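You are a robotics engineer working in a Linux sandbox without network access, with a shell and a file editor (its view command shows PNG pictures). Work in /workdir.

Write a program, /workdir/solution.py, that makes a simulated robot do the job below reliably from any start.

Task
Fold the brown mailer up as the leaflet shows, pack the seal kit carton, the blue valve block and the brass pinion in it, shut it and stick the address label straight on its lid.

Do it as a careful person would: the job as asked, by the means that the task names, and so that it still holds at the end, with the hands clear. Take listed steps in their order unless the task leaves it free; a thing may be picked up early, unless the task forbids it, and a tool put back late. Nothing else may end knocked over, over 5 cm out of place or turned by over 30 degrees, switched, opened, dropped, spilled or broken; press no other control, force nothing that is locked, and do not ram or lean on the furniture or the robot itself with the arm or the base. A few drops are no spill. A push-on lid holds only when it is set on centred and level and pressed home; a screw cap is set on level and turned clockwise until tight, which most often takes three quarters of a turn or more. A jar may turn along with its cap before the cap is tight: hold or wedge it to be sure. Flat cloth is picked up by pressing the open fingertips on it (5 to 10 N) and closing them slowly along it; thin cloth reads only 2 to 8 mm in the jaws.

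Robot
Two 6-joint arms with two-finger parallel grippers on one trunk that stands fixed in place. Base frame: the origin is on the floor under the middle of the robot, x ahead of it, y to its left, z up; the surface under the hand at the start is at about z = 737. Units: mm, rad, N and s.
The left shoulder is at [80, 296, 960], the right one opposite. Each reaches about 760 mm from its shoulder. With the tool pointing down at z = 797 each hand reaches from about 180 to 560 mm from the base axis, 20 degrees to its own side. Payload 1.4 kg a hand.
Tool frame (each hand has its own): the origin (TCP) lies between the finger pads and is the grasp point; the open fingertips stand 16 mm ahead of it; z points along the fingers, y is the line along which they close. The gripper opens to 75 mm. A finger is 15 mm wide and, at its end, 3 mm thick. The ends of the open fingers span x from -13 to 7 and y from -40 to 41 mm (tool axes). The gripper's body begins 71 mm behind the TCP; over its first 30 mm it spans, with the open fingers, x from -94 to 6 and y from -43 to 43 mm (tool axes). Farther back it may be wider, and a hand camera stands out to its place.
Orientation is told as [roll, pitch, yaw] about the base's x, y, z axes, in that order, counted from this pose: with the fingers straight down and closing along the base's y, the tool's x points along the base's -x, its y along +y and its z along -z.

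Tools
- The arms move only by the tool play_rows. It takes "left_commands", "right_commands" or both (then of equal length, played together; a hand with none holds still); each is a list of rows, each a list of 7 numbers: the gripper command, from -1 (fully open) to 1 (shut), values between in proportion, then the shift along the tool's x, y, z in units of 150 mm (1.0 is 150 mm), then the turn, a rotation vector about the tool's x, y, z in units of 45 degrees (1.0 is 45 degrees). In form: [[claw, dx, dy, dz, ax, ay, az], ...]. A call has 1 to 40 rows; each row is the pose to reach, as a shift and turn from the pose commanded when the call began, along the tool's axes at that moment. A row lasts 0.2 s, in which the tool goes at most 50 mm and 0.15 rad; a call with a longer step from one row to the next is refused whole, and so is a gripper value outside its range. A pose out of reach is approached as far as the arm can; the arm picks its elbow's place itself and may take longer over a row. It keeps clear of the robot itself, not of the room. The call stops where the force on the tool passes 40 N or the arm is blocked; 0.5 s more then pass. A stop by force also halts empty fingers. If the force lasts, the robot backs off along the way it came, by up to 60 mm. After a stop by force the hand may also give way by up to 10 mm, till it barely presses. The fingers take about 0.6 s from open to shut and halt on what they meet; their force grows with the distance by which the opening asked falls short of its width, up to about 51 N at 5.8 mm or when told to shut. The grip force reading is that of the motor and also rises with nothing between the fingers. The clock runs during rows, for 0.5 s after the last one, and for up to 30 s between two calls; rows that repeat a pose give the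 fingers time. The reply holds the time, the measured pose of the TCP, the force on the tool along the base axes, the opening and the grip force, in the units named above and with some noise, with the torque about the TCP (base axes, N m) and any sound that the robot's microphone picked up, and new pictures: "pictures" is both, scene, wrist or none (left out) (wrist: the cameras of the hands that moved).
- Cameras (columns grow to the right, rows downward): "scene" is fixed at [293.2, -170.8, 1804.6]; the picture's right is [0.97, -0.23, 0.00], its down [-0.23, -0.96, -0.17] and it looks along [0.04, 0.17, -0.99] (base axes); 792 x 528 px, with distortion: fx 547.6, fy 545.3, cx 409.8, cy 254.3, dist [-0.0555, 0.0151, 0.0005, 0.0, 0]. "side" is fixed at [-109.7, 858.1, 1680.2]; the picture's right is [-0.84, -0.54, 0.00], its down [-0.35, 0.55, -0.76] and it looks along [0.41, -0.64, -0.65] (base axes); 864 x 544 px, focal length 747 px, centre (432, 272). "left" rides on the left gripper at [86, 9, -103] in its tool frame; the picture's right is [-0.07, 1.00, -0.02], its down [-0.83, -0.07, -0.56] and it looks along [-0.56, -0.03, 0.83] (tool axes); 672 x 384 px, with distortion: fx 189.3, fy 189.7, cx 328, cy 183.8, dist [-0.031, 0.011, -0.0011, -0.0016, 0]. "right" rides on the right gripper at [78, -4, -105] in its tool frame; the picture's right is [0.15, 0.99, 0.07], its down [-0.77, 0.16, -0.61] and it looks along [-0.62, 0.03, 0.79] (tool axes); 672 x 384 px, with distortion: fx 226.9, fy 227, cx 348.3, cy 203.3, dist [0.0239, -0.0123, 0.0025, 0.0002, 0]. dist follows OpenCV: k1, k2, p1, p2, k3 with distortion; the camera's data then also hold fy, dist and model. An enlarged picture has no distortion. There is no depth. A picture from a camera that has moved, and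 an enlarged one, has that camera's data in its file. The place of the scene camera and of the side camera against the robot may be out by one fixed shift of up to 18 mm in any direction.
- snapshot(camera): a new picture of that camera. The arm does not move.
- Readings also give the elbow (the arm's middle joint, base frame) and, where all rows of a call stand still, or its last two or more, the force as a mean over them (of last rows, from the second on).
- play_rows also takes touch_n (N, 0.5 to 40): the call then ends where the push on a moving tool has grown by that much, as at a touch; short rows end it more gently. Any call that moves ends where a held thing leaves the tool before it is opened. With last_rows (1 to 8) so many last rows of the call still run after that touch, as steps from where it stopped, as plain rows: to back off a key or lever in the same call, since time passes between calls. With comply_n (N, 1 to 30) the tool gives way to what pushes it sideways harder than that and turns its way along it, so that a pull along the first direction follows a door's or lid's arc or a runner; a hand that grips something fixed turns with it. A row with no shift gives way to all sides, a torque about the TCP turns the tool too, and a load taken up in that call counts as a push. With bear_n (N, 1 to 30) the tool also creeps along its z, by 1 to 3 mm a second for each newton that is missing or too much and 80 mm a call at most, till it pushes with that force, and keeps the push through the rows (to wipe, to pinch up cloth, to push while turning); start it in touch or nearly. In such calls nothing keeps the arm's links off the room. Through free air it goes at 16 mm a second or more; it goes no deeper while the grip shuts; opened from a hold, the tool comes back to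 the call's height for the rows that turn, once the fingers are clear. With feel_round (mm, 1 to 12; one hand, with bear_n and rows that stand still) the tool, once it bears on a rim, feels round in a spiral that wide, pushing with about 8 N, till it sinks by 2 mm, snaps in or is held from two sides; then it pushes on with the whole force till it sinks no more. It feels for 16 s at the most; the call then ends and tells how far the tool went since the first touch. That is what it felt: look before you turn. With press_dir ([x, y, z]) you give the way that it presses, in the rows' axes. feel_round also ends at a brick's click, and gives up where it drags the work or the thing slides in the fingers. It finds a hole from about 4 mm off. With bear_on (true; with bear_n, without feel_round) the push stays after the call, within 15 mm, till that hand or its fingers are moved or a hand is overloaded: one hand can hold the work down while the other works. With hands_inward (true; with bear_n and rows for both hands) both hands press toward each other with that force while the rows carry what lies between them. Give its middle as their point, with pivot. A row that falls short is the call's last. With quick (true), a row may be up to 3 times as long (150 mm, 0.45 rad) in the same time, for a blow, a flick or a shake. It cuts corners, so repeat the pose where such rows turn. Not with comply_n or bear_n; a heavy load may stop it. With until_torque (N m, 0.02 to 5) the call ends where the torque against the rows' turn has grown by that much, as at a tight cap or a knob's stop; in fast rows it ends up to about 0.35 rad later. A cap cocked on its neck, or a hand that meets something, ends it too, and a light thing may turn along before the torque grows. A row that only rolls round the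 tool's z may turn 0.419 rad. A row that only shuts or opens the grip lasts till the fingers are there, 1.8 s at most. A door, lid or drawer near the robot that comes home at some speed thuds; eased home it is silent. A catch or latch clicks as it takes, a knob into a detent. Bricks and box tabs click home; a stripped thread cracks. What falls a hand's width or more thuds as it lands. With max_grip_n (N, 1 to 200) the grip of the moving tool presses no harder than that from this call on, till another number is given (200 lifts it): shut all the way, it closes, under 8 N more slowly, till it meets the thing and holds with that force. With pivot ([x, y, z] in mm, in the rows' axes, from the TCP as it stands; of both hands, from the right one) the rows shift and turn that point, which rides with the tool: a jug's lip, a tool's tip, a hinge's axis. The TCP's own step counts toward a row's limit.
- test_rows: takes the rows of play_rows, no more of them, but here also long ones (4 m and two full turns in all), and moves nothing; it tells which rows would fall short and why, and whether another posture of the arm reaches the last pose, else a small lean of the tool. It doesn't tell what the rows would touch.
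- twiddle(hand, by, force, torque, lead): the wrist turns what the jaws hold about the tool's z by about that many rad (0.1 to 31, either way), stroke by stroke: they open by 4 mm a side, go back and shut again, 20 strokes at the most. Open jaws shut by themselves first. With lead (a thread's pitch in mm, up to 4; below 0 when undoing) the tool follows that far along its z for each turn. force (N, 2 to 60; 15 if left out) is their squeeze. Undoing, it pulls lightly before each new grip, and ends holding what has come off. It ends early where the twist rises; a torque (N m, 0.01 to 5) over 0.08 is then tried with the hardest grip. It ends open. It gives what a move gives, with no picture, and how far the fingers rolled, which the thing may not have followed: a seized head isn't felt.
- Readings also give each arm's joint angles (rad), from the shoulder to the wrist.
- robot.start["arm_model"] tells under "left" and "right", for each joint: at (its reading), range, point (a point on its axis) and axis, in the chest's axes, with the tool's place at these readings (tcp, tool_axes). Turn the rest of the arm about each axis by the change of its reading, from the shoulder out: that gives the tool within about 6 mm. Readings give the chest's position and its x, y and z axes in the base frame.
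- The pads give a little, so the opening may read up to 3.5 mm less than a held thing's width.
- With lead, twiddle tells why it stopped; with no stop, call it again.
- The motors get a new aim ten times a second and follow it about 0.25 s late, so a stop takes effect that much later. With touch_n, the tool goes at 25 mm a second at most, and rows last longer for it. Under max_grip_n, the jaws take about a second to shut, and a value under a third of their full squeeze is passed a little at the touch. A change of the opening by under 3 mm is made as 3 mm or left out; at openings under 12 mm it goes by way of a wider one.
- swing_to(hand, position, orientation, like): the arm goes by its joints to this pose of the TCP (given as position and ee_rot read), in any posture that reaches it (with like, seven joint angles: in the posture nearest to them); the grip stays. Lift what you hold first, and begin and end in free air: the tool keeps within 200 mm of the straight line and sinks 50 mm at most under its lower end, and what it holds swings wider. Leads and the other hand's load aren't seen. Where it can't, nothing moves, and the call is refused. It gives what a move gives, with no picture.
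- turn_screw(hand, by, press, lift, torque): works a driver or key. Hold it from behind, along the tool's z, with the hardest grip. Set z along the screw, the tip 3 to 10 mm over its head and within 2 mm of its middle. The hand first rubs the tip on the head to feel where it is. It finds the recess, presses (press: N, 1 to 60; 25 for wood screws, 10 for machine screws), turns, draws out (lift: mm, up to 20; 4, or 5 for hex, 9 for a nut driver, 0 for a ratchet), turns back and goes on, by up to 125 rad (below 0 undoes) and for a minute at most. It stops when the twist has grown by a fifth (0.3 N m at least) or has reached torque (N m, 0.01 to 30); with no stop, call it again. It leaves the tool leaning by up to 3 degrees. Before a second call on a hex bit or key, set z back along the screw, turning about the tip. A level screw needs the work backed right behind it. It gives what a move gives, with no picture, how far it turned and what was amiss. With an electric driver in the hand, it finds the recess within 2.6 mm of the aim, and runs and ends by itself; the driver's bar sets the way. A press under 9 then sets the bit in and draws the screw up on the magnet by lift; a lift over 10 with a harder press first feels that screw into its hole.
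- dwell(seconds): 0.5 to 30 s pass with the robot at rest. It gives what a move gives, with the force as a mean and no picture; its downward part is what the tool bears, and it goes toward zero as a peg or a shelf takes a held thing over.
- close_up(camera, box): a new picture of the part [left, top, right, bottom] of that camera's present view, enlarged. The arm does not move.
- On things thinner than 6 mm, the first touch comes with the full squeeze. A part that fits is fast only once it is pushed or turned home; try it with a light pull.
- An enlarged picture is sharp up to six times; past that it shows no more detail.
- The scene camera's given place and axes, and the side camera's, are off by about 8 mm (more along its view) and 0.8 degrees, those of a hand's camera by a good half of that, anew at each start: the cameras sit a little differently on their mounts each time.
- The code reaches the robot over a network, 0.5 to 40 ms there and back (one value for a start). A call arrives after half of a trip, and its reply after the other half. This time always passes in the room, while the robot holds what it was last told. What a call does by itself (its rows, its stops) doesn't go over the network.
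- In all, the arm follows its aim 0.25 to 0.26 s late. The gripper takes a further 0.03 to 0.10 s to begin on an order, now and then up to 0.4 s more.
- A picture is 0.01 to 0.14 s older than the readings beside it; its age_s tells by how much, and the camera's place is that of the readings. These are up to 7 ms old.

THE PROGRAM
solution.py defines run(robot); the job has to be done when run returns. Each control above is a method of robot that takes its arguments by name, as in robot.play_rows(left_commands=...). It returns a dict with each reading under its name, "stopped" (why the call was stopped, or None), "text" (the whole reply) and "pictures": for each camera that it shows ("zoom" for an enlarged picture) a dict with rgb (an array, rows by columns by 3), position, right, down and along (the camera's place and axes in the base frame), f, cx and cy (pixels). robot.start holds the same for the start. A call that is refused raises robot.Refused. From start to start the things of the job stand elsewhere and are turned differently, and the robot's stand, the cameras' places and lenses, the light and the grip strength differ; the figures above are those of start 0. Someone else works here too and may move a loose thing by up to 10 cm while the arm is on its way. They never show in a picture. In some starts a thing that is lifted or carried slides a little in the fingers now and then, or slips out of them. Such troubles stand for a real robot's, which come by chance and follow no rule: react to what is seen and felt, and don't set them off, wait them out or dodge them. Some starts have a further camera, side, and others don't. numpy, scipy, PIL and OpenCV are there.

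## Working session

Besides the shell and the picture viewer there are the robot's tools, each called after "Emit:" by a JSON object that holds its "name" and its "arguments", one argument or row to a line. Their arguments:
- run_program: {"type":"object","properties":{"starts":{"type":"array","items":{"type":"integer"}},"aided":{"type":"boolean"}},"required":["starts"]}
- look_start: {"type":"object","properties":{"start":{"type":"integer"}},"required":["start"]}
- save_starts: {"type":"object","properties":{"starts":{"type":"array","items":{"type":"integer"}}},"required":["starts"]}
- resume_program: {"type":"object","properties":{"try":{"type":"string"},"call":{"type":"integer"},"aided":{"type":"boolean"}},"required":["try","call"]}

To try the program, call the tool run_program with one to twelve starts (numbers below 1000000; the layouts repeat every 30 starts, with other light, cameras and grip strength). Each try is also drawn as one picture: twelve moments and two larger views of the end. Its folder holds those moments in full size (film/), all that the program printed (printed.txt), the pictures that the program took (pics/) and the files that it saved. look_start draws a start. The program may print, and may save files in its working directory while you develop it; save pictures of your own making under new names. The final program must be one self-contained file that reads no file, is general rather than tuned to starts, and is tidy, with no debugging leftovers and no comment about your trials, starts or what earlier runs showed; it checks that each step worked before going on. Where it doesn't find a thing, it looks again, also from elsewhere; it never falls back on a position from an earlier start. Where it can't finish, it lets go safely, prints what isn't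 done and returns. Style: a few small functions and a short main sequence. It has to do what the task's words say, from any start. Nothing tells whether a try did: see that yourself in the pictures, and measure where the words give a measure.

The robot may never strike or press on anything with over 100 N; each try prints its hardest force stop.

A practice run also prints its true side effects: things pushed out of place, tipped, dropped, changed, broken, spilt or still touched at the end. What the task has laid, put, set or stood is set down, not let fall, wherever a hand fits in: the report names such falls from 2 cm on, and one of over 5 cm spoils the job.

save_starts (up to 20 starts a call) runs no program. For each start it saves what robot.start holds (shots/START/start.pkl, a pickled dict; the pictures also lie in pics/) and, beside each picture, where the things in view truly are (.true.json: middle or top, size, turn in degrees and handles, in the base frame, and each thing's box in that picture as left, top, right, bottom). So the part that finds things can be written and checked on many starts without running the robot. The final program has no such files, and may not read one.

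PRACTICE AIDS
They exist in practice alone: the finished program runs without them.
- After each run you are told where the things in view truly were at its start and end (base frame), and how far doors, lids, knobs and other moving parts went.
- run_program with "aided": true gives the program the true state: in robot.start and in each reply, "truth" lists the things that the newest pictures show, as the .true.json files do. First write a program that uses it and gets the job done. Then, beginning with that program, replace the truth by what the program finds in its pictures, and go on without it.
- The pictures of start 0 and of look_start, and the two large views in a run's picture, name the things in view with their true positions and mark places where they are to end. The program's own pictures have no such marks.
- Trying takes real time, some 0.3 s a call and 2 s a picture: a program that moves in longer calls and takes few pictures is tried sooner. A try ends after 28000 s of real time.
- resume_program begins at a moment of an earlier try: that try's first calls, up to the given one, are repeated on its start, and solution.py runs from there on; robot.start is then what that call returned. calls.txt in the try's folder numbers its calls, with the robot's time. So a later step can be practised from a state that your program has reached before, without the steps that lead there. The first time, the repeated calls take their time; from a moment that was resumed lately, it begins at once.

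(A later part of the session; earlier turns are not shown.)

```bash
cd /workdir && cp -r src old/src_086; ./lg 086_start25 rollL zzz 200 | head -22; ./lg 086_start38 rollL carton 200 | grep -E '^\[(level|in|sq|2|3)|NOTE'; ./lg 086_start38 label end 180; grep -B3 -A3 NOTE runs/086_start26/log.txt | cut -c1-200; grep '^plan' runs/086_start38/log.txt;  ls runs/086_start25/*.jpg
```

```text
#### 086_start25
== rollL call 263
 loc k20 0.91 [386. -40. 11.] err [-0.5 0.5 -0.5] F=84 LFE=85 LBE=86 RFE=85 RBE=87
[pinch] 438 l=(105,106,41 e -0,0,-1 w2 F-0.2,0,-6.4 N6) LBE=88
[46] 440 l=(64,105,53 e 2,1,3 w2 F0.4,0.6,-5.0 N7) BW=45
[pinch] 446 r=(66,-107,57 e -0,1,-2 w2 F-0.2,0,-6.6 N12)
[ahead] 448 l=(57,106,53 e 9,-0,3 w2 F3.1,0,-8.2 N9) r=(58,-108,57 e 8,1,-2 w2 F0.1,0,-6.5 N8) box=402,-37,743,12,0 BW=43 RBE=89
[91] 454 l=(-38,229,161 e -2,1,-1 w30 F-0.2,0.0,-0.1 N2) r=(23,-107,39 e 5,0,0 w2 F4.5,-0.4,-10.3 N11) box=408,-36,743,13,0 BW=88
[tip] 454 r=(10,-115,24 e 18,4,15 w0 F1.8,0.6,-5.8 N3) box=398,-50,748,15,3 BW=28 RBE=84 RFE=94 ROW=3
[edge] 460 l=(3,220,11 e -3,15,-4 w50 F-0.3,-3.4,-1.7 N4) r=(6,-103,23 e 22,-7,16 w0 F2.1,3.3,-5.7 N4) box=394,-48,750,15,4 BW=26 FW=86 RFE=98
[lift] 461 l=(7,191,83 e -7,11,-2 w50 F-0.8,-2.0,0.8 N6) r=(6,-105,22 e 22,-5,17 w0 F2.6,2.4,-6.0 N6) box=396,-50,749,14,3 LBE=86 LIW=11 LOW=17 LWT=12
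[tip] 462 l=(6,188,84 e -6,13,-3 w50 F-0.5,-1.4,0.5 N3) r=(7,-112,21 e 21,5,18 w0 F1.4,-0.6,-4.5 N10) box=395,-50,743,14,0 LIW=9 LOW=27 LWT=10 RFE=94 ROW=1
[level] 468 l=(10,57,76 e 0,1,2 w0 F-0.5,0.4,-1.2 N3) box=392,-49,743,15,0 LIW=11 LOW=82 LWT=91
[in] 473 l=(28,86,29 e -3,11,-7 w28 F1.0,0.8,-4.3 N4) r=(5,-111,20 e 23,5,19 w0 F2.0,-0.3,-4.8 N4) box=394,-50,743,13,0 LBE=89 LIW=60 LOW=89 LWT=98
[sq] 475 l=(27,101,32 e 1,4,4 w9 F-1.2,1.1,3.1 N4) box=393,-44,743,14,0 LFE=90 LIW=110 LWT=70 RFE=89
[22] 478 l=(30,102,28 e -2,3,-8 w9 F4.1,-0.4,-15.3 N18) LIW=100 LWT=80 heard: click, click
 loc k21 0.50 [414. -38. 12.] err [8.4 2.6 -0.2] F=88 B=90 L=1 RFE=85 RBE=87
 loc k22 0.49 [414. -38. 12.] err [8.4 2.5 -0.2] F=88 B=90 L=1 RFE=85 RBE=87
 loc k23 0.47 [414. -38. 12.] err [8.5 2.5 -0.2] F=88 B=90 L=1 RFE=85 RBE=87
RETRY Failed('the mailer is not to be seen as it should be') carry_out:1608 check_folds:632 locate:628
[exc] 491 l=(-293,645,215 e -0,1,0 w30 F0.2,0.0,0.3 N2) r=(-506,-414,215 e -1,1,1 w30 F-0.2,0.3,0.5 N3) box=401,-40,772,12,26 RFE=87

[level] 454 l=(9,51,81 e 1,7,-3 w0 F0.7,1.0,-3.7 N4) LBE=90 LFE=98 LIW=24 LOW=90 LWT=66
[in] 460 l=(40,93,43 e -15,4,-21 w29 F12.3,0.9,-23.0 N21) box=348,144,741,-9,0 LFE=91 LIW=105 LWT=45 RBE=85
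[sq] 461 l=(28,102,48 e -0,3,2 w15 F-2.9,0.7,4.0 N4) r=(32,-107,43 e -4,1,-4 w2 F-0.8,-0.1,-6.6 N7) box=341,145,743,-6,1 LIW=118 LWT=50 RBE=88
[in] 463 l=(31,95,30 e -6,2,-8 w28 F3.4,0.7,-9.6 N4) box=343,145,741,-7,0 LIW=111 LWT=48 RBE=86
[sq] 464 l=(24,106,34 e 4,-1,2 w8 F1.0,-0.2,-0.5 N5) box=338,145,743,-5,1 LIW=124 LWT=56 RBE=89
[22] 468 l=(28,104,19 e -0,1,1 w9 F1.7,0.7,-9.2 N12) r=(30,-106,42 e -2,0,-3 w3 F-0.4,-0.2,-6.8 N6) box=341,146,741,-7,0 LIW=120 LWT=60 RBE=87
[28] 474 r=(30,-105,42 e -2,-2,-3 w3 F-0.5,-0.4,-6.6 N6) box=339,147,741,-6,0 LIW=113 LWT=67
[28] 480 l=(29,107,18 e -1,-2,2 w9 F0.2,0.6,-6.4 N9)
[31] 486 LIW=109 LWT=71
[31] 492 box=336,148,741,-6,0 LIW=107 LWT=73
[33] 498 l=(25,106,15 e 3,-1,5 w10 F0.9,0.4,-6.2 N10) r=(29,-103,41 e -1,-3,-3 w3 F-0.4,-0.8,-6.2 N5) box=332,149,741,-5,0 LIW=96 LWT=85 heard: click, click
[level] 540 r=(7,-56,73 e 3,-2,5 w0 F-0.2,-0.2,-0.9 N4) RBE=89 RFE=90 ROW=82 RWT=91
[in] 545 r=(26,-96,27 e -1,-1,-5 w26 F1.2,0.0,-5.2 N4) RIW=61 ROW=90 RWT=99
[sq] 547 r=(26,-104,30 e 2,-1,4 w8 F0.2,-0.7,1.4 N3) RIW=112 RWT=68
NOTE 11 14 stopped in row 11 (right hand): the force on the tool passed its limit at 63 N (the readings are from after the stop); the commanded pose is now the m
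[22] 550 l=(29,106,22 e 0,0,0 w10 F0.0,0.0,0.0 N1) r=(27,-105,17 e 0,0,0 w9 F0.0,0.0,0.0 N3) box=425,45,741,5,0 RIW=109 RWT=71
[28] 556 l=(26,104,21 e 2,2,1 w10 F0.5,0.7,0.1 N1) r=(25,-109,19 e 3,4,1 w9 F2.2,0.4,-12.8 N15) box=423,42,741,5,0 RIW=99 RWT=82 heard: click, click
#### 086_start38
== label call 427
 loc k39 0.93 [429. 37. 9.] err [-2.1 -0.3 -0.4]
 label 0.74 n1 [639. -51.] -17 err [-4.1 -0.1] -1
 label 1.00 n0 [639. -51.] -16 err [-3.7 -0.6] 0
 feeder 1.383428
grip ((35, -1), np.float64(7.141421924090935))
[start] 740 l=(-341,567,215 e -1,-1,2 w26 F-0.1,0.0,1.0 N1) r=(159,-105,75 e 3,1,-1 w24 F0.6,-0.3,-0.5 N9)
[peeled] 750 r=(168,-107,164 e -2,1,6 w0 F-1.0,0.5,1.0 N6) label=190,-121,142,-116,44
 feeder 0.45473054
 loc k40 0.65 [429. 37. 9.] err [-2.2 -0.2 -0.5]
[over] 754 r=(-9,-1,143 e 1,-0,-2 w0 F0.9,-0.1,-0.7 N3) label=4,0,132,-91,39
[47] 754 r=(-8,1,137 e 1,-2,-3 w0 F1.4,-0.1,-0.9 N3) label=5,1,126,-91,38
[30] 756 r=(-21,-1,119 e -1,-0,-4 w0 F0.5,-0.1,-0.2 N5) label=-7,-3,106,-91,39
[15] 757 r=(-29,-0,97 e -1,-1,-2 w0 F0.6,0,0.0 N2) label=-9,-2,94,-91,24
[4] 758 r=(-31,-0,81 e -0,-1,-1 w0 F0.4,-0.2,0 N3) label=-9,-2,86,-91,12
[press] 763 l=(27,1,78 e -2,-1,-3 w0 F0.6,-0.6,-7.4 N8) label=-9,-2,86,-91,16
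[open] 764 l=(25,-0,79 e 0,0,-4 w0 F0.9,-0.5,-7.6 N7) r=(-30,-3,81 e 2,2,6 w16 F-0.5,0.2,0.4 N1) box=421,39,741,9,0 block=-5,49,10,-179,0 label=-12,-2,82,-90,10
[out] 766 r=(-42,-2,84 e -0,1,3 w16 F-1.1,0.1,0.8 N3) label=-12,-2,80,-90,9
[out] 767 r=(-56,-1,85 e -1,0,2 w16 F-1.5,0.0,1.0 N2) label=-13,-2,74,-90,1
[out] 768 r=(-71,-0,86 e -2,-1,1 w16 F-1.2,0,1.2 N2)
 loc k41 0.93 [428. 36. 10.] err [-2.2 0.3 -0.1]
 stray 0
== rub call 457
 loc k42 0.93 [428. 36. 9.] err [-2.1 0.3 -0.2]
 loc k43 0.93 [428. 36. 9.] err [-2.1 0.4 -0.3]
 stray 0
== end call 467
[drawn] 156 l=(84,329,3 e -2,24,11 w0 F-1.8,1.9,-1.1 N9)
  block 0.80 n1 [698.  49.] 28 err [ 0.  -1.3] 1
[press] 168 l=(168,243,18 e 1,2,-4 w0 F2.1,1.0,-4.6 N6) block=168,246,8,-123,0
NOTE 5 12 stopped in row 5 (left hand): the force on the tool passed its limit at 40 N (the readings are from after the stop); the commanded pose is now the mea
RETRY Failed('stopped in row 5 (left hand): the force on the tool passed its limit at 40 N (the readings are from after the stop); the c lay_out:1593 clear_parts:1323 set_aside:1307 draw_near:1285
[exc] 169 l=(149,267,10 e 0,0,0 w0 F0.0,0.0,0.0 N7) r=(-146,-613,220 e 0,0,0 w75 F0.0,0.0,0.0 N1)

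plan (390,180,10) 15a 15a 15 15 (350,120,0) -5 (350,160,5) 7 (360,140,-5) -4a (430,40,5) 12 8 8 8 6 8 38
runs/086_start25/s01.jpg
runs/086_start25/s02.jpg
runs/086_start25/s03.jpg
runs/086_start25/s04.jpg
runs/086_start25/s05.jpg
runs/086_start25/s06.jpg
runs/086_start25/s07.jpg
runs/086_start25/s08.jpg
runs/086_start25/s09.jpg
runs/086_start25/s10.jpg
runs/086_start25/s11.jpg
runs/086_start25/s12.jpg
runs/086_start25/s13.jpg
```

```bash
cd /workdir && cat mk && wc -l src/*.py && cat src/main.py src/dev.py
```

```text
#!/usr/bin/env python3
# mk exp.py [stop=STAGE] [from=RUN:STAGE]
import zlib,sys,os,base64,pickle
os.chdir('/workdir'); o=dict(a.split('=') for a in sys.argv[1:] if '=' in a); fs=[a for a in sys.argv[1:] if '=' not in a]
s=''.join(open(f).read() for f in [f'src/{n}.py' for n in 'kin motion model vision bench find fold pack shut label main dev'.split() if os.path.exists(f'src/{n}.py')]+fs)
res=None
if 'from' in o:
    run,st=o['from'].split(':'); b=open(f'runs/{run}/ck_{st}.pkl','rb').read(); res=(o.get('as',st),base64.b64encode(b).decode()); print('resume',run,'call',pickle.loads(zlib.decompress(b))['call'])
s+=f'\nRESUME={res!r}\nSTOP={o.get("stop")!r}\n'
open('solution.py','w').write(s); compile(s,'solution.py','exec'); os.system('date')
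  169 src/bench.py
  134 src/dev.py
  199 src/find.py
  243 src/fold.py
  122 src/kin.py
  104 src/label.py
   68 src/main.py
  143 src/model.py
  157 src/motion.py
  161 src/pack.py
  111 src/shut.py
  161 src/vision.py
 1772 total


# ---------------------------------------------------------------- the job

SIDES = "right", "left"

# For each step: how the mailer is slid to its place, what is fetched for it, and the ways of doing it.
STEPS = {
    "raise the front wall": (drag, None, [partial(raise_front, side=side) for side in SIDES]),
    "bend the front wall": (drag, None, [partial(bend_front, side=side, y=y) for y in (42, 80) for side in SIDES]),
    **{f"fold the {side} front ear": (shift, None, [partial(fold_front_ear, side=side)]) for side in SIDES[::-1]},
    **{f"fold the {side} back ear": (shift, None, [partial(fold_back_ear, side=side)]) for side in SIDES},
    "roll the left wall": (shift, None, [partial(first_side, ahead=ahead) for ahead in (0, 30, 60)]),
    "roll the right wall": (shift, None, [second_side]),
    **{"pack the " + name: (shift, partial(fetch, name=name), [partial(stow, name=name)]) for name in PARTS},
    "shut the lid": (shift, None, [shut_lid]),
    "stick the label on": (partial(drag, grip=vec(0, 85, 75)), peel_label, [stick_label]),
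    "rub the label down": (partial(drag, grip=vec(0, 85, 75)), None, [rub_label])}


def lay_out(bench):
    """Brings the flat blank to its first place, and has a closer look at it there."""
    clear_parts(bench)
    bench.park()
    bench.locate()
    make_room(bench, next(iter(STEPS)))
    calibrate(bench, bench.box)


def carry_out(bench, name):
    get = STEPS[name][1]
    bench.locate()
    make_room(bench, name)
    if get:
        get(bench)
        bench.locate()
    bench.plan[name].action(bench)
    bench.check_folds()
    del bench.plan[name]


def persist(bench, step):
    """Does a step. If it fails, the hands back off and it is begun anew from how the mailer lies then."""
    before = deepcopy(bench.box.fold)
    for _ in range(2):
        try:  #DEV
            return step(bench)  #DEV
        except Failed as e:  #DEV
            failure(bench, 'RETRY', e)  #DEV
        #FINAL with suppress(Failed):
        #FINAL     return step(bench)
        bench.retreat()
        bench.box.fold = deepcopy(before)
    step(bench)


def run(robot):
    bench = Bench(robot)
    job = {"find the things": survey, "plan the work": make_plan, "lay the blank out": lay_out,
           **{name: partial(carry_out, name=name) for name in STEPS}, "check the label": check_label}
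    try:
        for name in list(job):
            persist(bench, job[name])
            del job[name]
    except Failed as trouble:
        print(f"Stopped: {trouble}. Not done: {', '.join(job)}.")
        with suppress(Failed):
            bench.retreat()


import time, json, pickle, base64, zlib
np.set_printoptions(precision=1, suppress=True, linewidth=200)
RETRUE = True; TRUTH = {}; LAST = {}; CAMS = {}; NPIC = [0]; CALLS = [0]; REPLY = [None]; SOUNDS = []
def log(*a):
    with open('log.txt', 'a') as f: print(*a, file=f)
def short(n): return ''.join(w[0] for w in n.replace('brown mailer ', '').split()).upper()
class Spy:
    def __init__(s, robot):
        s.robot, s.start, s.Refused = robot, robot.start, robot.Refused; s.see(robot.start)
    def see(s, r):
        TRUTH.update({t['name']: t for t in r.get('truth', [])})
        if 't' in r: REPLY[0] = r
        SOUNDS.extend(l for l in r.get('text', '').split('\n') if 'sound' in l.lower() or 'click' in l or 'thud' in l)
        return r
    def __getattr__(s, n):
        def call(**k):
            r = getattr(s.robot, n)(**k); CALLS[0] += 1
            return s.see(r)
        return call
def true_box():
    m = TRUTH['brown mailer']
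    return Mailer(m['centre'][0], m['centre'][1], m['centre'][2] - 1.5, m['yaw'] + 90)
def state(A, tag=''):
    if isinstance(A, Rehearsal): return
    m = TRUTH.get('brown mailer', {})
    loc = A.box.local if A.box else (lambda p: p)
    f = lambda v: ','.join(f'{x:.0f}' for x in v)
    items = {h.side[0]: f"({f(loc(h.at))} e {f(loc(h.p)-loc(h.at))} w{h.width:.0f} F{','.join(f'{x:.1f}' for x in (h.force@A.box.R if A.box else h.force))} N{np.linalg.norm(REPLY[0][h.side+'_ft_force']):.0f})" for h in A.hands}
    for h in A.hands:
        if np.abs(h.at - LAST.get(h.side, 0)).max() < 1.5 and np.abs(h.p - LAST.get(h.side + 'p', 0)).max() < .1: del items[h.side[0]]
        else: LAST[h.side] = h.at; LAST[h.side + 'p'] = h.p
    if m:
        now = np.r_[m['centre'], m['yaw'] + 90, m['tilt']]
        if np.abs(now - LAST.get('m', 0)).max() > 1.5: items['box'] = f(now); LAST['m'] = now
    for k in 'carton', 'block', 'pinion', 'label':
        if NAMES[k] in TRUTH:
            t = TRUTH[NAMES[k]]; now = np.r_[t['centre'], t['yaw'], t['tilt']]
            if np.abs(now - LAST.setdefault('@' + k, now)).max() > 1.5: p, h = gauge(now[:3], now[3]); items[k] = f(np.r_[loc(p), h - A.box.pose[3], now[4]]); LAST['@' + k] = now
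    items.update({short(n): round(t['now']) for n, t in sorted(TRUTH.items()) if 'now' in t and abs(t['now'] - LAST.get(short(n), 0)) > 1.5})
    log(f"[{tag}] {REPLY[0].get('t'):.0f}", ' '.join(f'{k}={v}' for k, v in items.items()), *SOUNDS); SOUNDS.clear()
    LAST.update(items)
def proj(c, P):
    d = np.atleast_2d(P) - c['position']; z = d @ c['along']
    return np.c_[c['cx'] + c['f'] * (d @ c['right']) / z, c['cy'] + c['f'] * (d @ c['down']) / z]
def shot(A, tag='', p=(0, 0, 60), size=260, cam='side'):
    if isinstance(A, Rehearsal): return
    p = A.box(p)
    if cam not in A.robot.start['pictures']: cam = 'scene'
    c = A.robot.start['pictures'][cam]; u = proj(c, p)[0]; r = size * c['f'] / ((p - c['position']) @ c['along']); H, W = c['rgb'].shape[:2]
    box = [int(max(0, u[0] - r)), int(max(0, u[1] - r * .63)), int(min(W, u[0] + r)), int(min(H, u[1] + r * .63))]
    rgb = A.robot.snapshot(camera=cam)['pictures'][cam]['rgb'] if cam in ('left', 'right') else A.robot.close_up(camera=cam, box=box)['pictures']['zoom']['rgb']
    save(rgb, tag)
def save(rgb, tag=''):
    im = np.ascontiguousarray(rgb[:, :, ::-1]); NPIC[0] += 1
    cv2.putText(im, tag, (5, 50), 0, 0.9, (0, 0, 255), 2)
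    cv2.imwrite(f's{NPIC[0]:02d}.jpg', im)
def overlay(view, thing, tag=''):
    im = view.data['rgb'].copy()
    for c, _ in thing.faces():
        P = np.vstack([np.linspace(a, b, 12) for a, b in zip(c, np.roll(c, -1, 0))])
        cv2.polylines(im, [(view.pixels(P) * 16).astype(np.int32)], True, (255, 0, 0), 1, cv2.LINE_AA, 4)
    save(im, tag)
def freeze(o):
    if isinstance(o, (Mailer, Label, Need)): return ('@' + type(o).__name__, freeze(o.__dict__))
    if callable(o): return ('#', o.func.__name__, o.keywords) if isinstance(o, partial) else ('#', o.__name__, {})
    return {k: freeze(v) for k, v in o.items()} if isinstance(o, dict) else o
def thaw(o):
    if isinstance(o, tuple) and isinstance(o[0], str) and o[0][0] == '@':
        n = object.__new__(globals()[o[0][1:]]); n.__dict__.update(thaw(o[1])); return n
    if isinstance(o, tuple) and isinstance(o[0], str) and o[0] == '#': return partial(globals()[o[1]], **o[2])
    return {k: thaw(v) for k, v in o.items()} if isinstance(o, dict) else o
NAMES = dict(mailer='brown mailer', label='address label', carton='seal kit carton', block='blue valve block', pinion='brass pinion')
GAUGE = []; NK = [0]
def gauge(p, h=0):
    if not GAUGE: return np.array(p, float), h
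    T, E = Mailer(*GAUGE[0]), Mailer(*GAUGE[1]); return E(T.local(np.array(p))), h + E.pose[3] - T.pose[3]
def keep(A, *views):
    NK[0] += 1
    if 'DRY' not in globals(): pickle.dump(dict(views=[(v.data, v.hand and v.hand.side, v.reading) for v in views], err={h.side: h.error for h in A.hands}, se=A.scene_error, box=freeze(A.box), truth=TRUTH, gauge=GAUGE, parts=A.parts), open(f'k{NK[0]:02d}.pkl', 'wb'))
def spotted(A, name, score, place, heading, n):
    t = TRUTH.get(NAMES[name]); e = ''
    if t: p, h = gauge(t['centre'], t['yaw']); e = f"err {(place - p)[:2]} {(heading - h + 90) % 360 - 180 if name in ('label', 'mailer') else (heading - h + 90) % 180 - 90:.0f}"
    log(f'  {name} {score:.2f} n{n} {place[:2].round()} {heading:.0f} {e}')
def located(A, view, count, box):
    e = ''
    if TRUTH: T = true_box(); e = f"err {(box.pose - np.append(*gauge(T.pose[:3], T.pose[3])))[[0, 1, 3]]}"
    log(f'  loc k{NK[0]} {count:.2f} {box.pose[[0, 1, 3]].round()} {e}', *(f'{short(k)}={v[0]:.0f}' for k, v in box.fold.items() if v % 90))
    if count < .7: overlay(view, box, f'k{NK[0]}')
def calibrated(A, count, n):
    if TRUTH: GAUGE[:] = true_box().pose, A.box.pose.copy()
    log('  cal', count, n, A.box.pose, TRUTH and GAUGE[1] - GAUGE[0], A.scene_error, *(h.error[:6] for h in A.hands))
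def planned(A):
    out, last = [], None
    for n in A.plan.values():
        at = '(%.0f,%.0f,%.0f)' % tuple(n.place[[0, 1, 3]]); out += [at] * (at != last) + [n.note]; last = at
    log('plan', *out)
def verdict(A):
    if not TRUTH: return
    T = true_box(); L = TRUTH['address label']
    log('VERDICT label', T.local(np.array(L['centre'])), (L['yaw'] + 90 - T.pose[3] + 90) % 180 - 90, L['tilt'], 'lid', T.local(np.array(TRUTH.get('brown mailer lid', L)['centre'])), *(f"{short(n)}={t['now']:.0f}" for n, t in sorted(TRUTH.items()) if 'now' in t and abs(t['now'] - 90) > 3))
def checkpoint(A, name):
    cams = {k: dict(c, rgb=c['rgb'].shape) for k, c in A.robot.start['pictures'].items()}
    rest = freeze({k: v for k, v in A.__dict__.items() if k not in ('robot', 'hands', 'left', 'right', 'heard')})
    open(f'ck_{name}.pkl', 'wb').write(zlib.compress(pickle.dumps(dict(call=CALLS[0], hands=[h.__dict__ for h in A.hands], rest=rest, cams=cams, truth=TRUTH, gauge=GAUGE))))
    log(f'== {name} call {CALLS[0]}')
def run(robot):
    import traceback
    robot = Spy(robot); A = Bench(robot); names = [n for n, _ in STAGES]; first = 0
    if RESUME:
        d = pickle.loads(zlib.decompress(base64.b64decode(RESUME[1]))); first = names.index(RESUME[0]); CALLS[0] = d['call']
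        for h, s in zip(A.hands, d['hands']): h.__dict__.update(s)
        A.__dict__.update(thaw(d['rest'])); TRUTH.update(d['truth']); GAUGE[:] = d['gauge']
        robot.start = dict(robot.start, pictures={k: dict(c, rgb=np.zeros(c['rgb'], np.uint8)) for k, c in d['cams'].items()})
    try:
        for name, step in STAGES[first:]:
            checkpoint(A, name)
            if name == STOP: break
            step(A); state(A, name + ' done')
    except Exception as e:
        failure(A, 'EXC', e)
def failure(A, kind, e):
    import traceback
    log(kind, repr(e)[:130], *[f'{f.name}:{f.lineno}' for f in traceback.extract_tb(e.__traceback__) if f.name not in ('run', 'persist', 'work', 'go', 'move', 'play', 'note', 'expect', '<lambda>')]); state(A, 'exc')
    log(*[l for l in REPLY[0]['text'].split('\n') if 'reach' in l]); shot(A, kind)
STAGES = [('survey', lambda A: persist(A, survey)), ('setup', make_plan), ('layout', lambda A: persist(A, lay_out))] + [(k, lambda A, n=n: persist(A, partial(carry_out, name=n))) for k, n in zip('front bend earL earR bearR bearL rollL rollR carton block pinion shut label rub'.split(), STEPS)] + [('end', lambda A: (A.park(), A.robot.snapshot(camera='scene'), verdict(A), shot(A, 'end', (0, 0, 74), 150), check_label(A)))]
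def wrench(A, h, about):
    q = joints(h.sign, *h.reading); P, W = chain(h.sign, q)
    w = np.linalg.solve(np.c_[np.cross(W, h.reading[0] - P), W], (joints(h.sign, *h.aim) - q) * STIFFNESS)
    return w[:3] @ A.box.R, (w[3:] + np.cross(h.at - A.box(about), w[:3])) @ A.box.R
def tipshot(A, h, tag='', r=70):
    c = A.robot.snapshot(camera=h.side)['pictures'][h.side]; u = proj(c, h.reading[0])[0]
    save(A.robot.close_up(camera=h.side, box=[int(u[0] - r), int(u[1] - r * .6), int(u[0] + r), int(u[1] + r * .6)])['pictures']['zoom']['rgb'], tag)
```

```bash
cd /workdir && cat src/motion.py src/bench.py
```

```text
def to(p=None, R=None, gap=None, force=0 * X, speed=150, wait=0):
    """A waypoint of the fingertips and the force they press with there; a pose or gap left out stays."""
    return p, R, gap, force, speed, wait


def landing(p, force):
    """Waypoints that set the fingertips down softly and then press."""
    return to(p + 12 * Z, speed=90), to(p - 8 * Z, speed=34), to(p, force=-force * Z)


class Hand:
    """One arm. `at` and `axes` tell where its fingertips are; `p`, `R`, `gap` and `push` what they were told."""

    def __init__(self, side, reading):
        self.side, self.sign = side, 1 if side == "left" else -1
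        self.error = np.zeros(17)  # joint zeros, shift and tilt of the shoulder, shift and turn of the camera
        self.rest = vec(0, 540 * self.sign, 960), attitude(-Z, -Y * self.sign)
        self.read(reading)
        self.gap = self.width
        self.relax()

    def read(self, reading):
        R = Rotation.from_euler("xyz", reading[self.side + "_ee_rot"]).as_matrix() @ DOWN
        self.reading = reading[self.side + "_position"] + R @ TIP, R
        self.width = reading[self.side + "_grip_width"]

    def relax(self):
        self.aim, self.push = self.reading, 0 * X
        self.contact = 0 * X  # from the fingertips to where the hand presses, in its own axes
        self.p, self.R = self.true(*self.aim)

    @property
    def at(self):
        return self.true(*self.reading)[0]

    @property
    def axes(self):
        return self.true(*self.reading)[1]

    @property
    def parked(self):
        return np.linalg.norm(self.p - self.rest[0]) < 20

    @property
    def force(self):
        """What the fingertips press with, reckoned from how far the joints are bent."""
        q = joints(self.sign, *self.reading)
        points, axes = chain(self.sign, q)
        return np.linalg.pinv(np.cross(axes, self.reading[0] - points) / STIFFNESS[:, None]) @ (joints(self.sign, *self.aim) - q)

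    def true(self, p, R):
        """The true pose that goes with one read from the motors."""
        p, R = bent(self.sign, p, R, self.error[:6])
        root, tilt = shoulder(self.sign), spin([*self.error[9:11], 0])
        return root + self.error[6:9] + tilt @ (p - root), tilt @ R

    def aim_for(self, p, R, force):
        """The pose to tell the motors, so that the soft joints press with `force` at the true pose (p, R)."""
        root, tilt = shoulder(self.sign), spin([*self.error[9:11], 0])
        p, R = root + (p - root - self.error[6:9]) @ tilt, tilt.T @ R
        points, axes = chain(self.sign, joints(self.sign, p, R))
        return bent(self.sign, p, R, np.cross(axes, p + R @ self.contact - points) @ force / STIFFNESS - self.error[:6])

    def order(self, p, R, gap, force):
        """The same, but kept off the robot's chest."""
        p, R = self.aim_for(p, R, force)
        return p + max(0, 11 - outside(p + skin(gap) @ R.T, *CHEST)) * X, R

    def steps(self, waypoints, start=None):
        """One (place, axes, gap, force) for each row along the waypoints."""
        steps = [start or (self.p, self.R, self.gap, self.push)]
        for *goal, speed, wait in waypoints:
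            p, R, gap, force = steps[-1]
            p1, R1, gap1, force1 = (old if new is None else new for old, new in zip(steps[-1], goal))
            turn = Rotation.from_matrix(R.T @ R1).as_rotvec(degrees=True)
            (a, A), (b, B) = self.aim_for(p, R, force), self.aim_for(p1, R1, force1)
            count = max(np.linalg.norm(p1 - p) / (0.2 * speed), np.linalg.norm(b - a) / 35,
                        Rotation.from_matrix(A.T @ B).magnitude() / 0.12, abs(gap1 - gap) / 25, 1)
            for k in np.linspace(0, 1, int(np.ceil(count)) + 1)[1:]:
                steps.append((p + (p1 - p) * k, R @ spin(turn * k), gap + (gap1 - gap) * k, force + (force1 - force) * k))
            steps += steps[-1:] * round(wait / 0.2)
        return steps[1:]

    def room_along(self, waypoints, blocks):
        return min(room(blocks, self.sign, *pose, gap)
                   for p, R, gap, force in self.steps(waypoints, waypoints[0][:4]) for pose in ((p, R), self.aim_for(p, R, force)))

    def row(self, *step):
        (p0, R0), (p, R), gap = self.aim, self.order(*step), step[2]
        shift = (p - R @ TIP - p0 + R0 @ TIP) @ R0 / 150
        turn = Rotation.from_matrix(R0.T @ R).as_rotvec(degrees=True) / 45
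        return [float(v) for v in (np.clip(1 - gap / 37.5, -1, 1), *shift, *turn)]


class Arms:
    def __init__(self, robot):
        self.robot, self.heard = robot, ""
        self.left, self.right = self.hands = [Hand(side, robot.start) for side in ("left", "right")]

    def note(self, reply):
        """Takes the readings from a reply. A thing that leaves the fingers shows in their width, so that stop is let pass."""
        self.heard += reply["text"]
        for hand in self.hands:
            hand.read(reply)
            if reply["stopped"]:
                hand.relax()
        if reply["stopped"] and "left the tool" not in reply["stopped"]:
            raise Failed(reply["stopped"])
        if any(float(mm) > 12 for mm in re.findall(r"short by ([\d.]+) mm", reply["text"])):
            raise Failed("a pose was out of reach")

    def swing(self, hand, p, R, detour=True):
        """Goes through free air by the joints."""
        place, axes = aim = hand.order(p, R, hand.gap, 0 * X)
        angles = Rotation.from_matrix(axes @ DOWN).as_euler("xyz")
        try:
            self.note(self.robot.swing_to(hand=hand.side, position=(place - axes @ TIP).tolist(), orientation=angles.tolist()))
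        except self.robot.Refused as refusal:
            if not detour:
                raise Failed(refusal) from None
            for pose in (vec(300, 380 * hand.sign, 940), DOWN), (p, R):
                self.swing(hand, *pose, detour=False)
        hand.p, hand.R, hand.push, hand.aim = p, R, 0 * X, aim

    def move(self, paths, **options):
        """Plays {hand: waypoints} together."""
        self.play({hand: hand.steps(path) for hand, path in paths.items()}, **options)

    def play(self, steps, **options):
        """Plays {hand: steps}, in as many calls as it takes."""
        count = min(max(map(len, steps.values())), 40)
        part = {hand: steps.get(hand) or hand.steps([to(force=None)]) for hand in self.hands}
        part = {hand: (s + s[-1:] * count)[:count] for hand, s in part.items()}
        try:
            reply = self.robot.play_rows(**{h.side + "_commands": [h.row(*step) for step in s] for h, s in part.items()}, **options)
        except self.robot.Refused as refusal:
            raise Failed(refusal) from None
        done = max(map(int, re.findall(r"row (\d+)", reply["stopped"] or reply["text"])), default=count)
        if reply["stopped"] or 'short by' in reply["text"]: log('NOTE', done, count, (reply["stopped"] or re.search('(left|right) hand out.*', reply["text"])[0].replace('out of reach, approached as far as the arm can', ''))[:150])  #DEV
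        for hand, s in part.items():
            hand.p, hand.R, hand.gap, hand.push = s[done - 1]
            hand.aim = hand.order(*s[done - 1])
        self.note(reply)
        rest = {hand: hand.steps([to(*s[done - 1])] if reply["stopped"] else []) + steps.get(hand, [])[done:] for hand, s in part.items()}
        if any(rest.values()):
            self.play(rest, **options)

    def go(self, hand, *waypoints, **options):
        self.move({hand: waypoints}, **options)

    def settle(self, hand):
        """Makes up for what friction keeps a free hand short of its goal, and returns that much."""
        short = hand.p - hand.at
        self.go(hand, to(hand.p + short))
        return short


# ---------------------------------------------------------------- the work bench

TABLE = ground(vec(500, 50, 0), 900, 1500, 5)
BESIDE = vec(-40, 230, 160), leaning(30, 12)  # a pose beside the mailer, out of the scene camera's way


class Bench(Arms):
    """The arms together with the cameras and with what is known of the things."""

    def __init__(self, robot):
        super().__init__(robot)
        self.box, self.label, self.parts, self.plan = Mailer(380, 0, 740, 0), Label(0, 0, 0, 0), {}, {}
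        self.scene_error, self.blocks, self.free_top, self.busy = np.zeros(6), BODY, None, "left"

    def view(self, hand):
        reply = self.robot.snapshot(camera=hand.side)
        return View(reply["pictures"][hand.side], hand.error, hand)

    def overview(self, middle=None, radius=None):
        """The scene camera's picture: all of it, or enlarged around a place."""
        if middle is None:
            return View(self.robot.snapshot(camera="scene")["pictures"]["scene"], self.scene_error)
        whole = View(self.robot.start["pictures"]["scene"], self.scene_error)
        ring = whole.pixels(middle + radius * CIRCLE)
        part = np.clip([ring.min(0), ring.max(0)], 0, whole.light.shape[::-1]).astype(int)
        return View(self.robot.close_up(camera="scene", box=part.ravel().tolist())["pictures"]["zoom"], self.scene_error)

    def locate(self):
        """Sees where the mailer has got to and how its creases stand. Returns the picture."""
        for span in 0, 300, 600:
            box = deepcopy(self.box)
            if span:
                self.park()
                turns = box.pose[3] + np.arange(-60, 61, 12)
                box.pose[:] = np.append(*spot(self.overview(), box.pattern(), box.pose[:3], span, span, turns)[1:])
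            view = self.overview(box(60, 0, 0), 340)
            keep(self, view)  #DEV
            count = align([view], box, [(box.pose, (20, 20, 0, 6))] + [(angle, 8) for angle in box.fold.values() if angle % 90])
            located(self, view, count / len(silhouette(box.faces(), view.camera()[0], 0)[0]), box)  #DEV
            if count > 0.55 * len(silhouette(box.faces(), view.camera()[0], 0)[0]):
                self.box = box
                return view
        raise Failed("the mailer is not to be seen as it should be")

    def check_folds(self):
        """Sees to it that no card shows any more where the folded panels lay."""
        view, points = self.locate(), self.box(ground(100 * X, 480, 520, 5).reshape(-1, 3))
        brown = sample(view.brown, view.pixels(points)[None])[0]
        card = [covered(self.box.faces(), view.camera()[0], points + 8 * way) for way in CIRCLE[::3]]
        bare = covered(Mailer(*self.box.pose).faces(), self.box(1e4 * Z), points) & ~np.any(card, 0) & (self.inland(points) > 10)
        limit = (np.nanpercentile(brown[np.all(card, 0)], 75) + np.nanmedian(brown[~np.any(card, 0)])) / 2
        log('  stray', 25 * (brown[bare] > limit).sum())  #DEV
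        self.expect(25 * (brown[bare] > limit).sum() < 1000, "a flap has not stayed folded")

    def inland(self, points):
        """How far points are from the table's edge and from whatever stands on it for good."""
        return ndimage.map_coordinates(self.free_top, np.moveaxis(points - TABLE[0, 0], -1, 0)[:2] / 5, order=1, cval=-99)

    def easiest(self, hand, choices, path, enough=12, blocks=None):
        """Returns the first choice whose path(choice) leaves the hand enough room, or else the best one; and that room."""
        rooms = []
        for choice in choices:
            rooms.append(hand.room_along(path(choice), blocks or self.blocks))
            if rooms[-1] > enough:
                break
        return choices[np.argmax(rooms)], max(rooms)

    def work(self, hand, *waypoints, **options):
        """Plays waypoints given in the mailer's axes. If the other hand holds it down, that one braces against the push."""
        steps, other = {hand: hand.steps(self.box.placed(hand.sign, *w) for w in waypoints)}, self.other(hand)
        self.busy = hand.side
        if other.push[2] < -5:
            steps[other] = [(other.p, other.R, other.gap, other.push * Z - 0.65 * force * LEVEL) for *_, force in steps[hand]]
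        self.play(steps, **options)

    def other(self, hand):
        return self.right if hand is self.left else self.left

    def above(self, hand, p):
        """A place over p that is higher than the things on the table, and easier to reach."""
        return p + max(0, self.box.pose[2] + 130 - p[2]) * (Z + (vec(330, 300 * hand.sign, 0) - p) * LEVEL / 700)

    def travel(self, hand, p, R):
        start, end = self.above(hand, hand.p), self.above(hand, p)
        if start[2] > hand.p[2] + 5:
            self.go(hand, to(start))
        self.swing(hand, end, R)
        if end[2] > p[2] + 5:
            self.go(hand, to(p))

    def reach(self, hand, p, R):
        self.travel(hand, *self.box.placed(hand.sign, p, R)[:2])

    def where(self, hand):
        return self.box.local(hand.at) * (1, hand.sign, 1)

    def meets(self, hand):
        """Whether something stands against the hand's push."""
        return hand.force @ unit(hand.push) > 1.6

    def clicks(self):
        return self.heard.count("click")

    def holds(self, hand, least, most):
        return least < hand.width < most

    def pinches(self, hand, least, most, what):
        self.expect(self.holds(hand, least, most), f"the fingers are {hand.width:.0f} mm apart on {what}")

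    def park(self, *hands):
        for hand in hands or self.hands:
            if not hand.parked:
                self.travel(hand, *hand.rest)

    def withdraw(self, hand):
        """Lets go of whatever the hand has, a part only after setting it down, and backs out."""
        if hand.gap == 0 and hand.width > 20:
            with suppress(Failed):
                self.go(hand, to(hand.at * LEVEL + (self.box.pose[2] + 3) * Z), touch_n=10)
        with suppress(Failed):
            self.go(hand, to(hand.at, hand.axes), to(gap=min(hand.width + 14, 75), wait=0.6), to(hand.at - 45 * hand.axes[:, 2], speed=60))
        with suppress(Failed):
            self.go(hand, to(self.above(hand, hand.p) + 10 * hand.sign * Y), max_grip_n=200)

    def retreat(self):
        """Takes both hands away, the one that holds the work last."""
        for hand in sorted(self.hands, key=lambda hand: hand.side != self.busy):
            if not hand.parked:
                self.withdraw(hand)
        self.park()

    def expect(self, condition, complaint):
        if not condition:
            raise Failed(complaint)


class Rehearsal(Bench):
    """Goes through a step in thought only, and notes the hands' poses from where the mailer lies at first."""

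    def __init__(self, bench, box):
        super().__init__(bench.robot)
        self.box, self.origin, self.label, self.blocks, self.poses = deepcopy(box), box(0, 0, 0), bench.label, bench.blocks, {}
        for hand, real in zip(self.hands, bench.hands):
            hand.error, hand.p, hand.R = real.error, *box.placed(hand.sign, *BESIDE)[:2]

    def play(self, steps, **options):
        for hand in steps:
            for hand.p, hand.R, hand.gap, hand.push in steps[hand]:
                hand.reading = hand.aim_for(hand.p, hand.R, 0 * X)
                for p, R in (hand.p, hand.R), hand.aim_for(hand.p, hand.R, hand.push):
                    roughly = hand.sign, *p // 12, *R.ravel() // 0.15, hand.gap // 15
                    self.poses[roughly] = hand.sign, p - self.origin, R, hand.gap

    def swing(self, hand, p, R):
        self.play({hand: [(p, R, hand.gap, 0 * X)]})

    def meets(self, hand):
        return True

    def clicks(self):
        return 2

    def holds(self, hand, least, most):
        return True

    def expect(self, condition, complaint):
        pass
```

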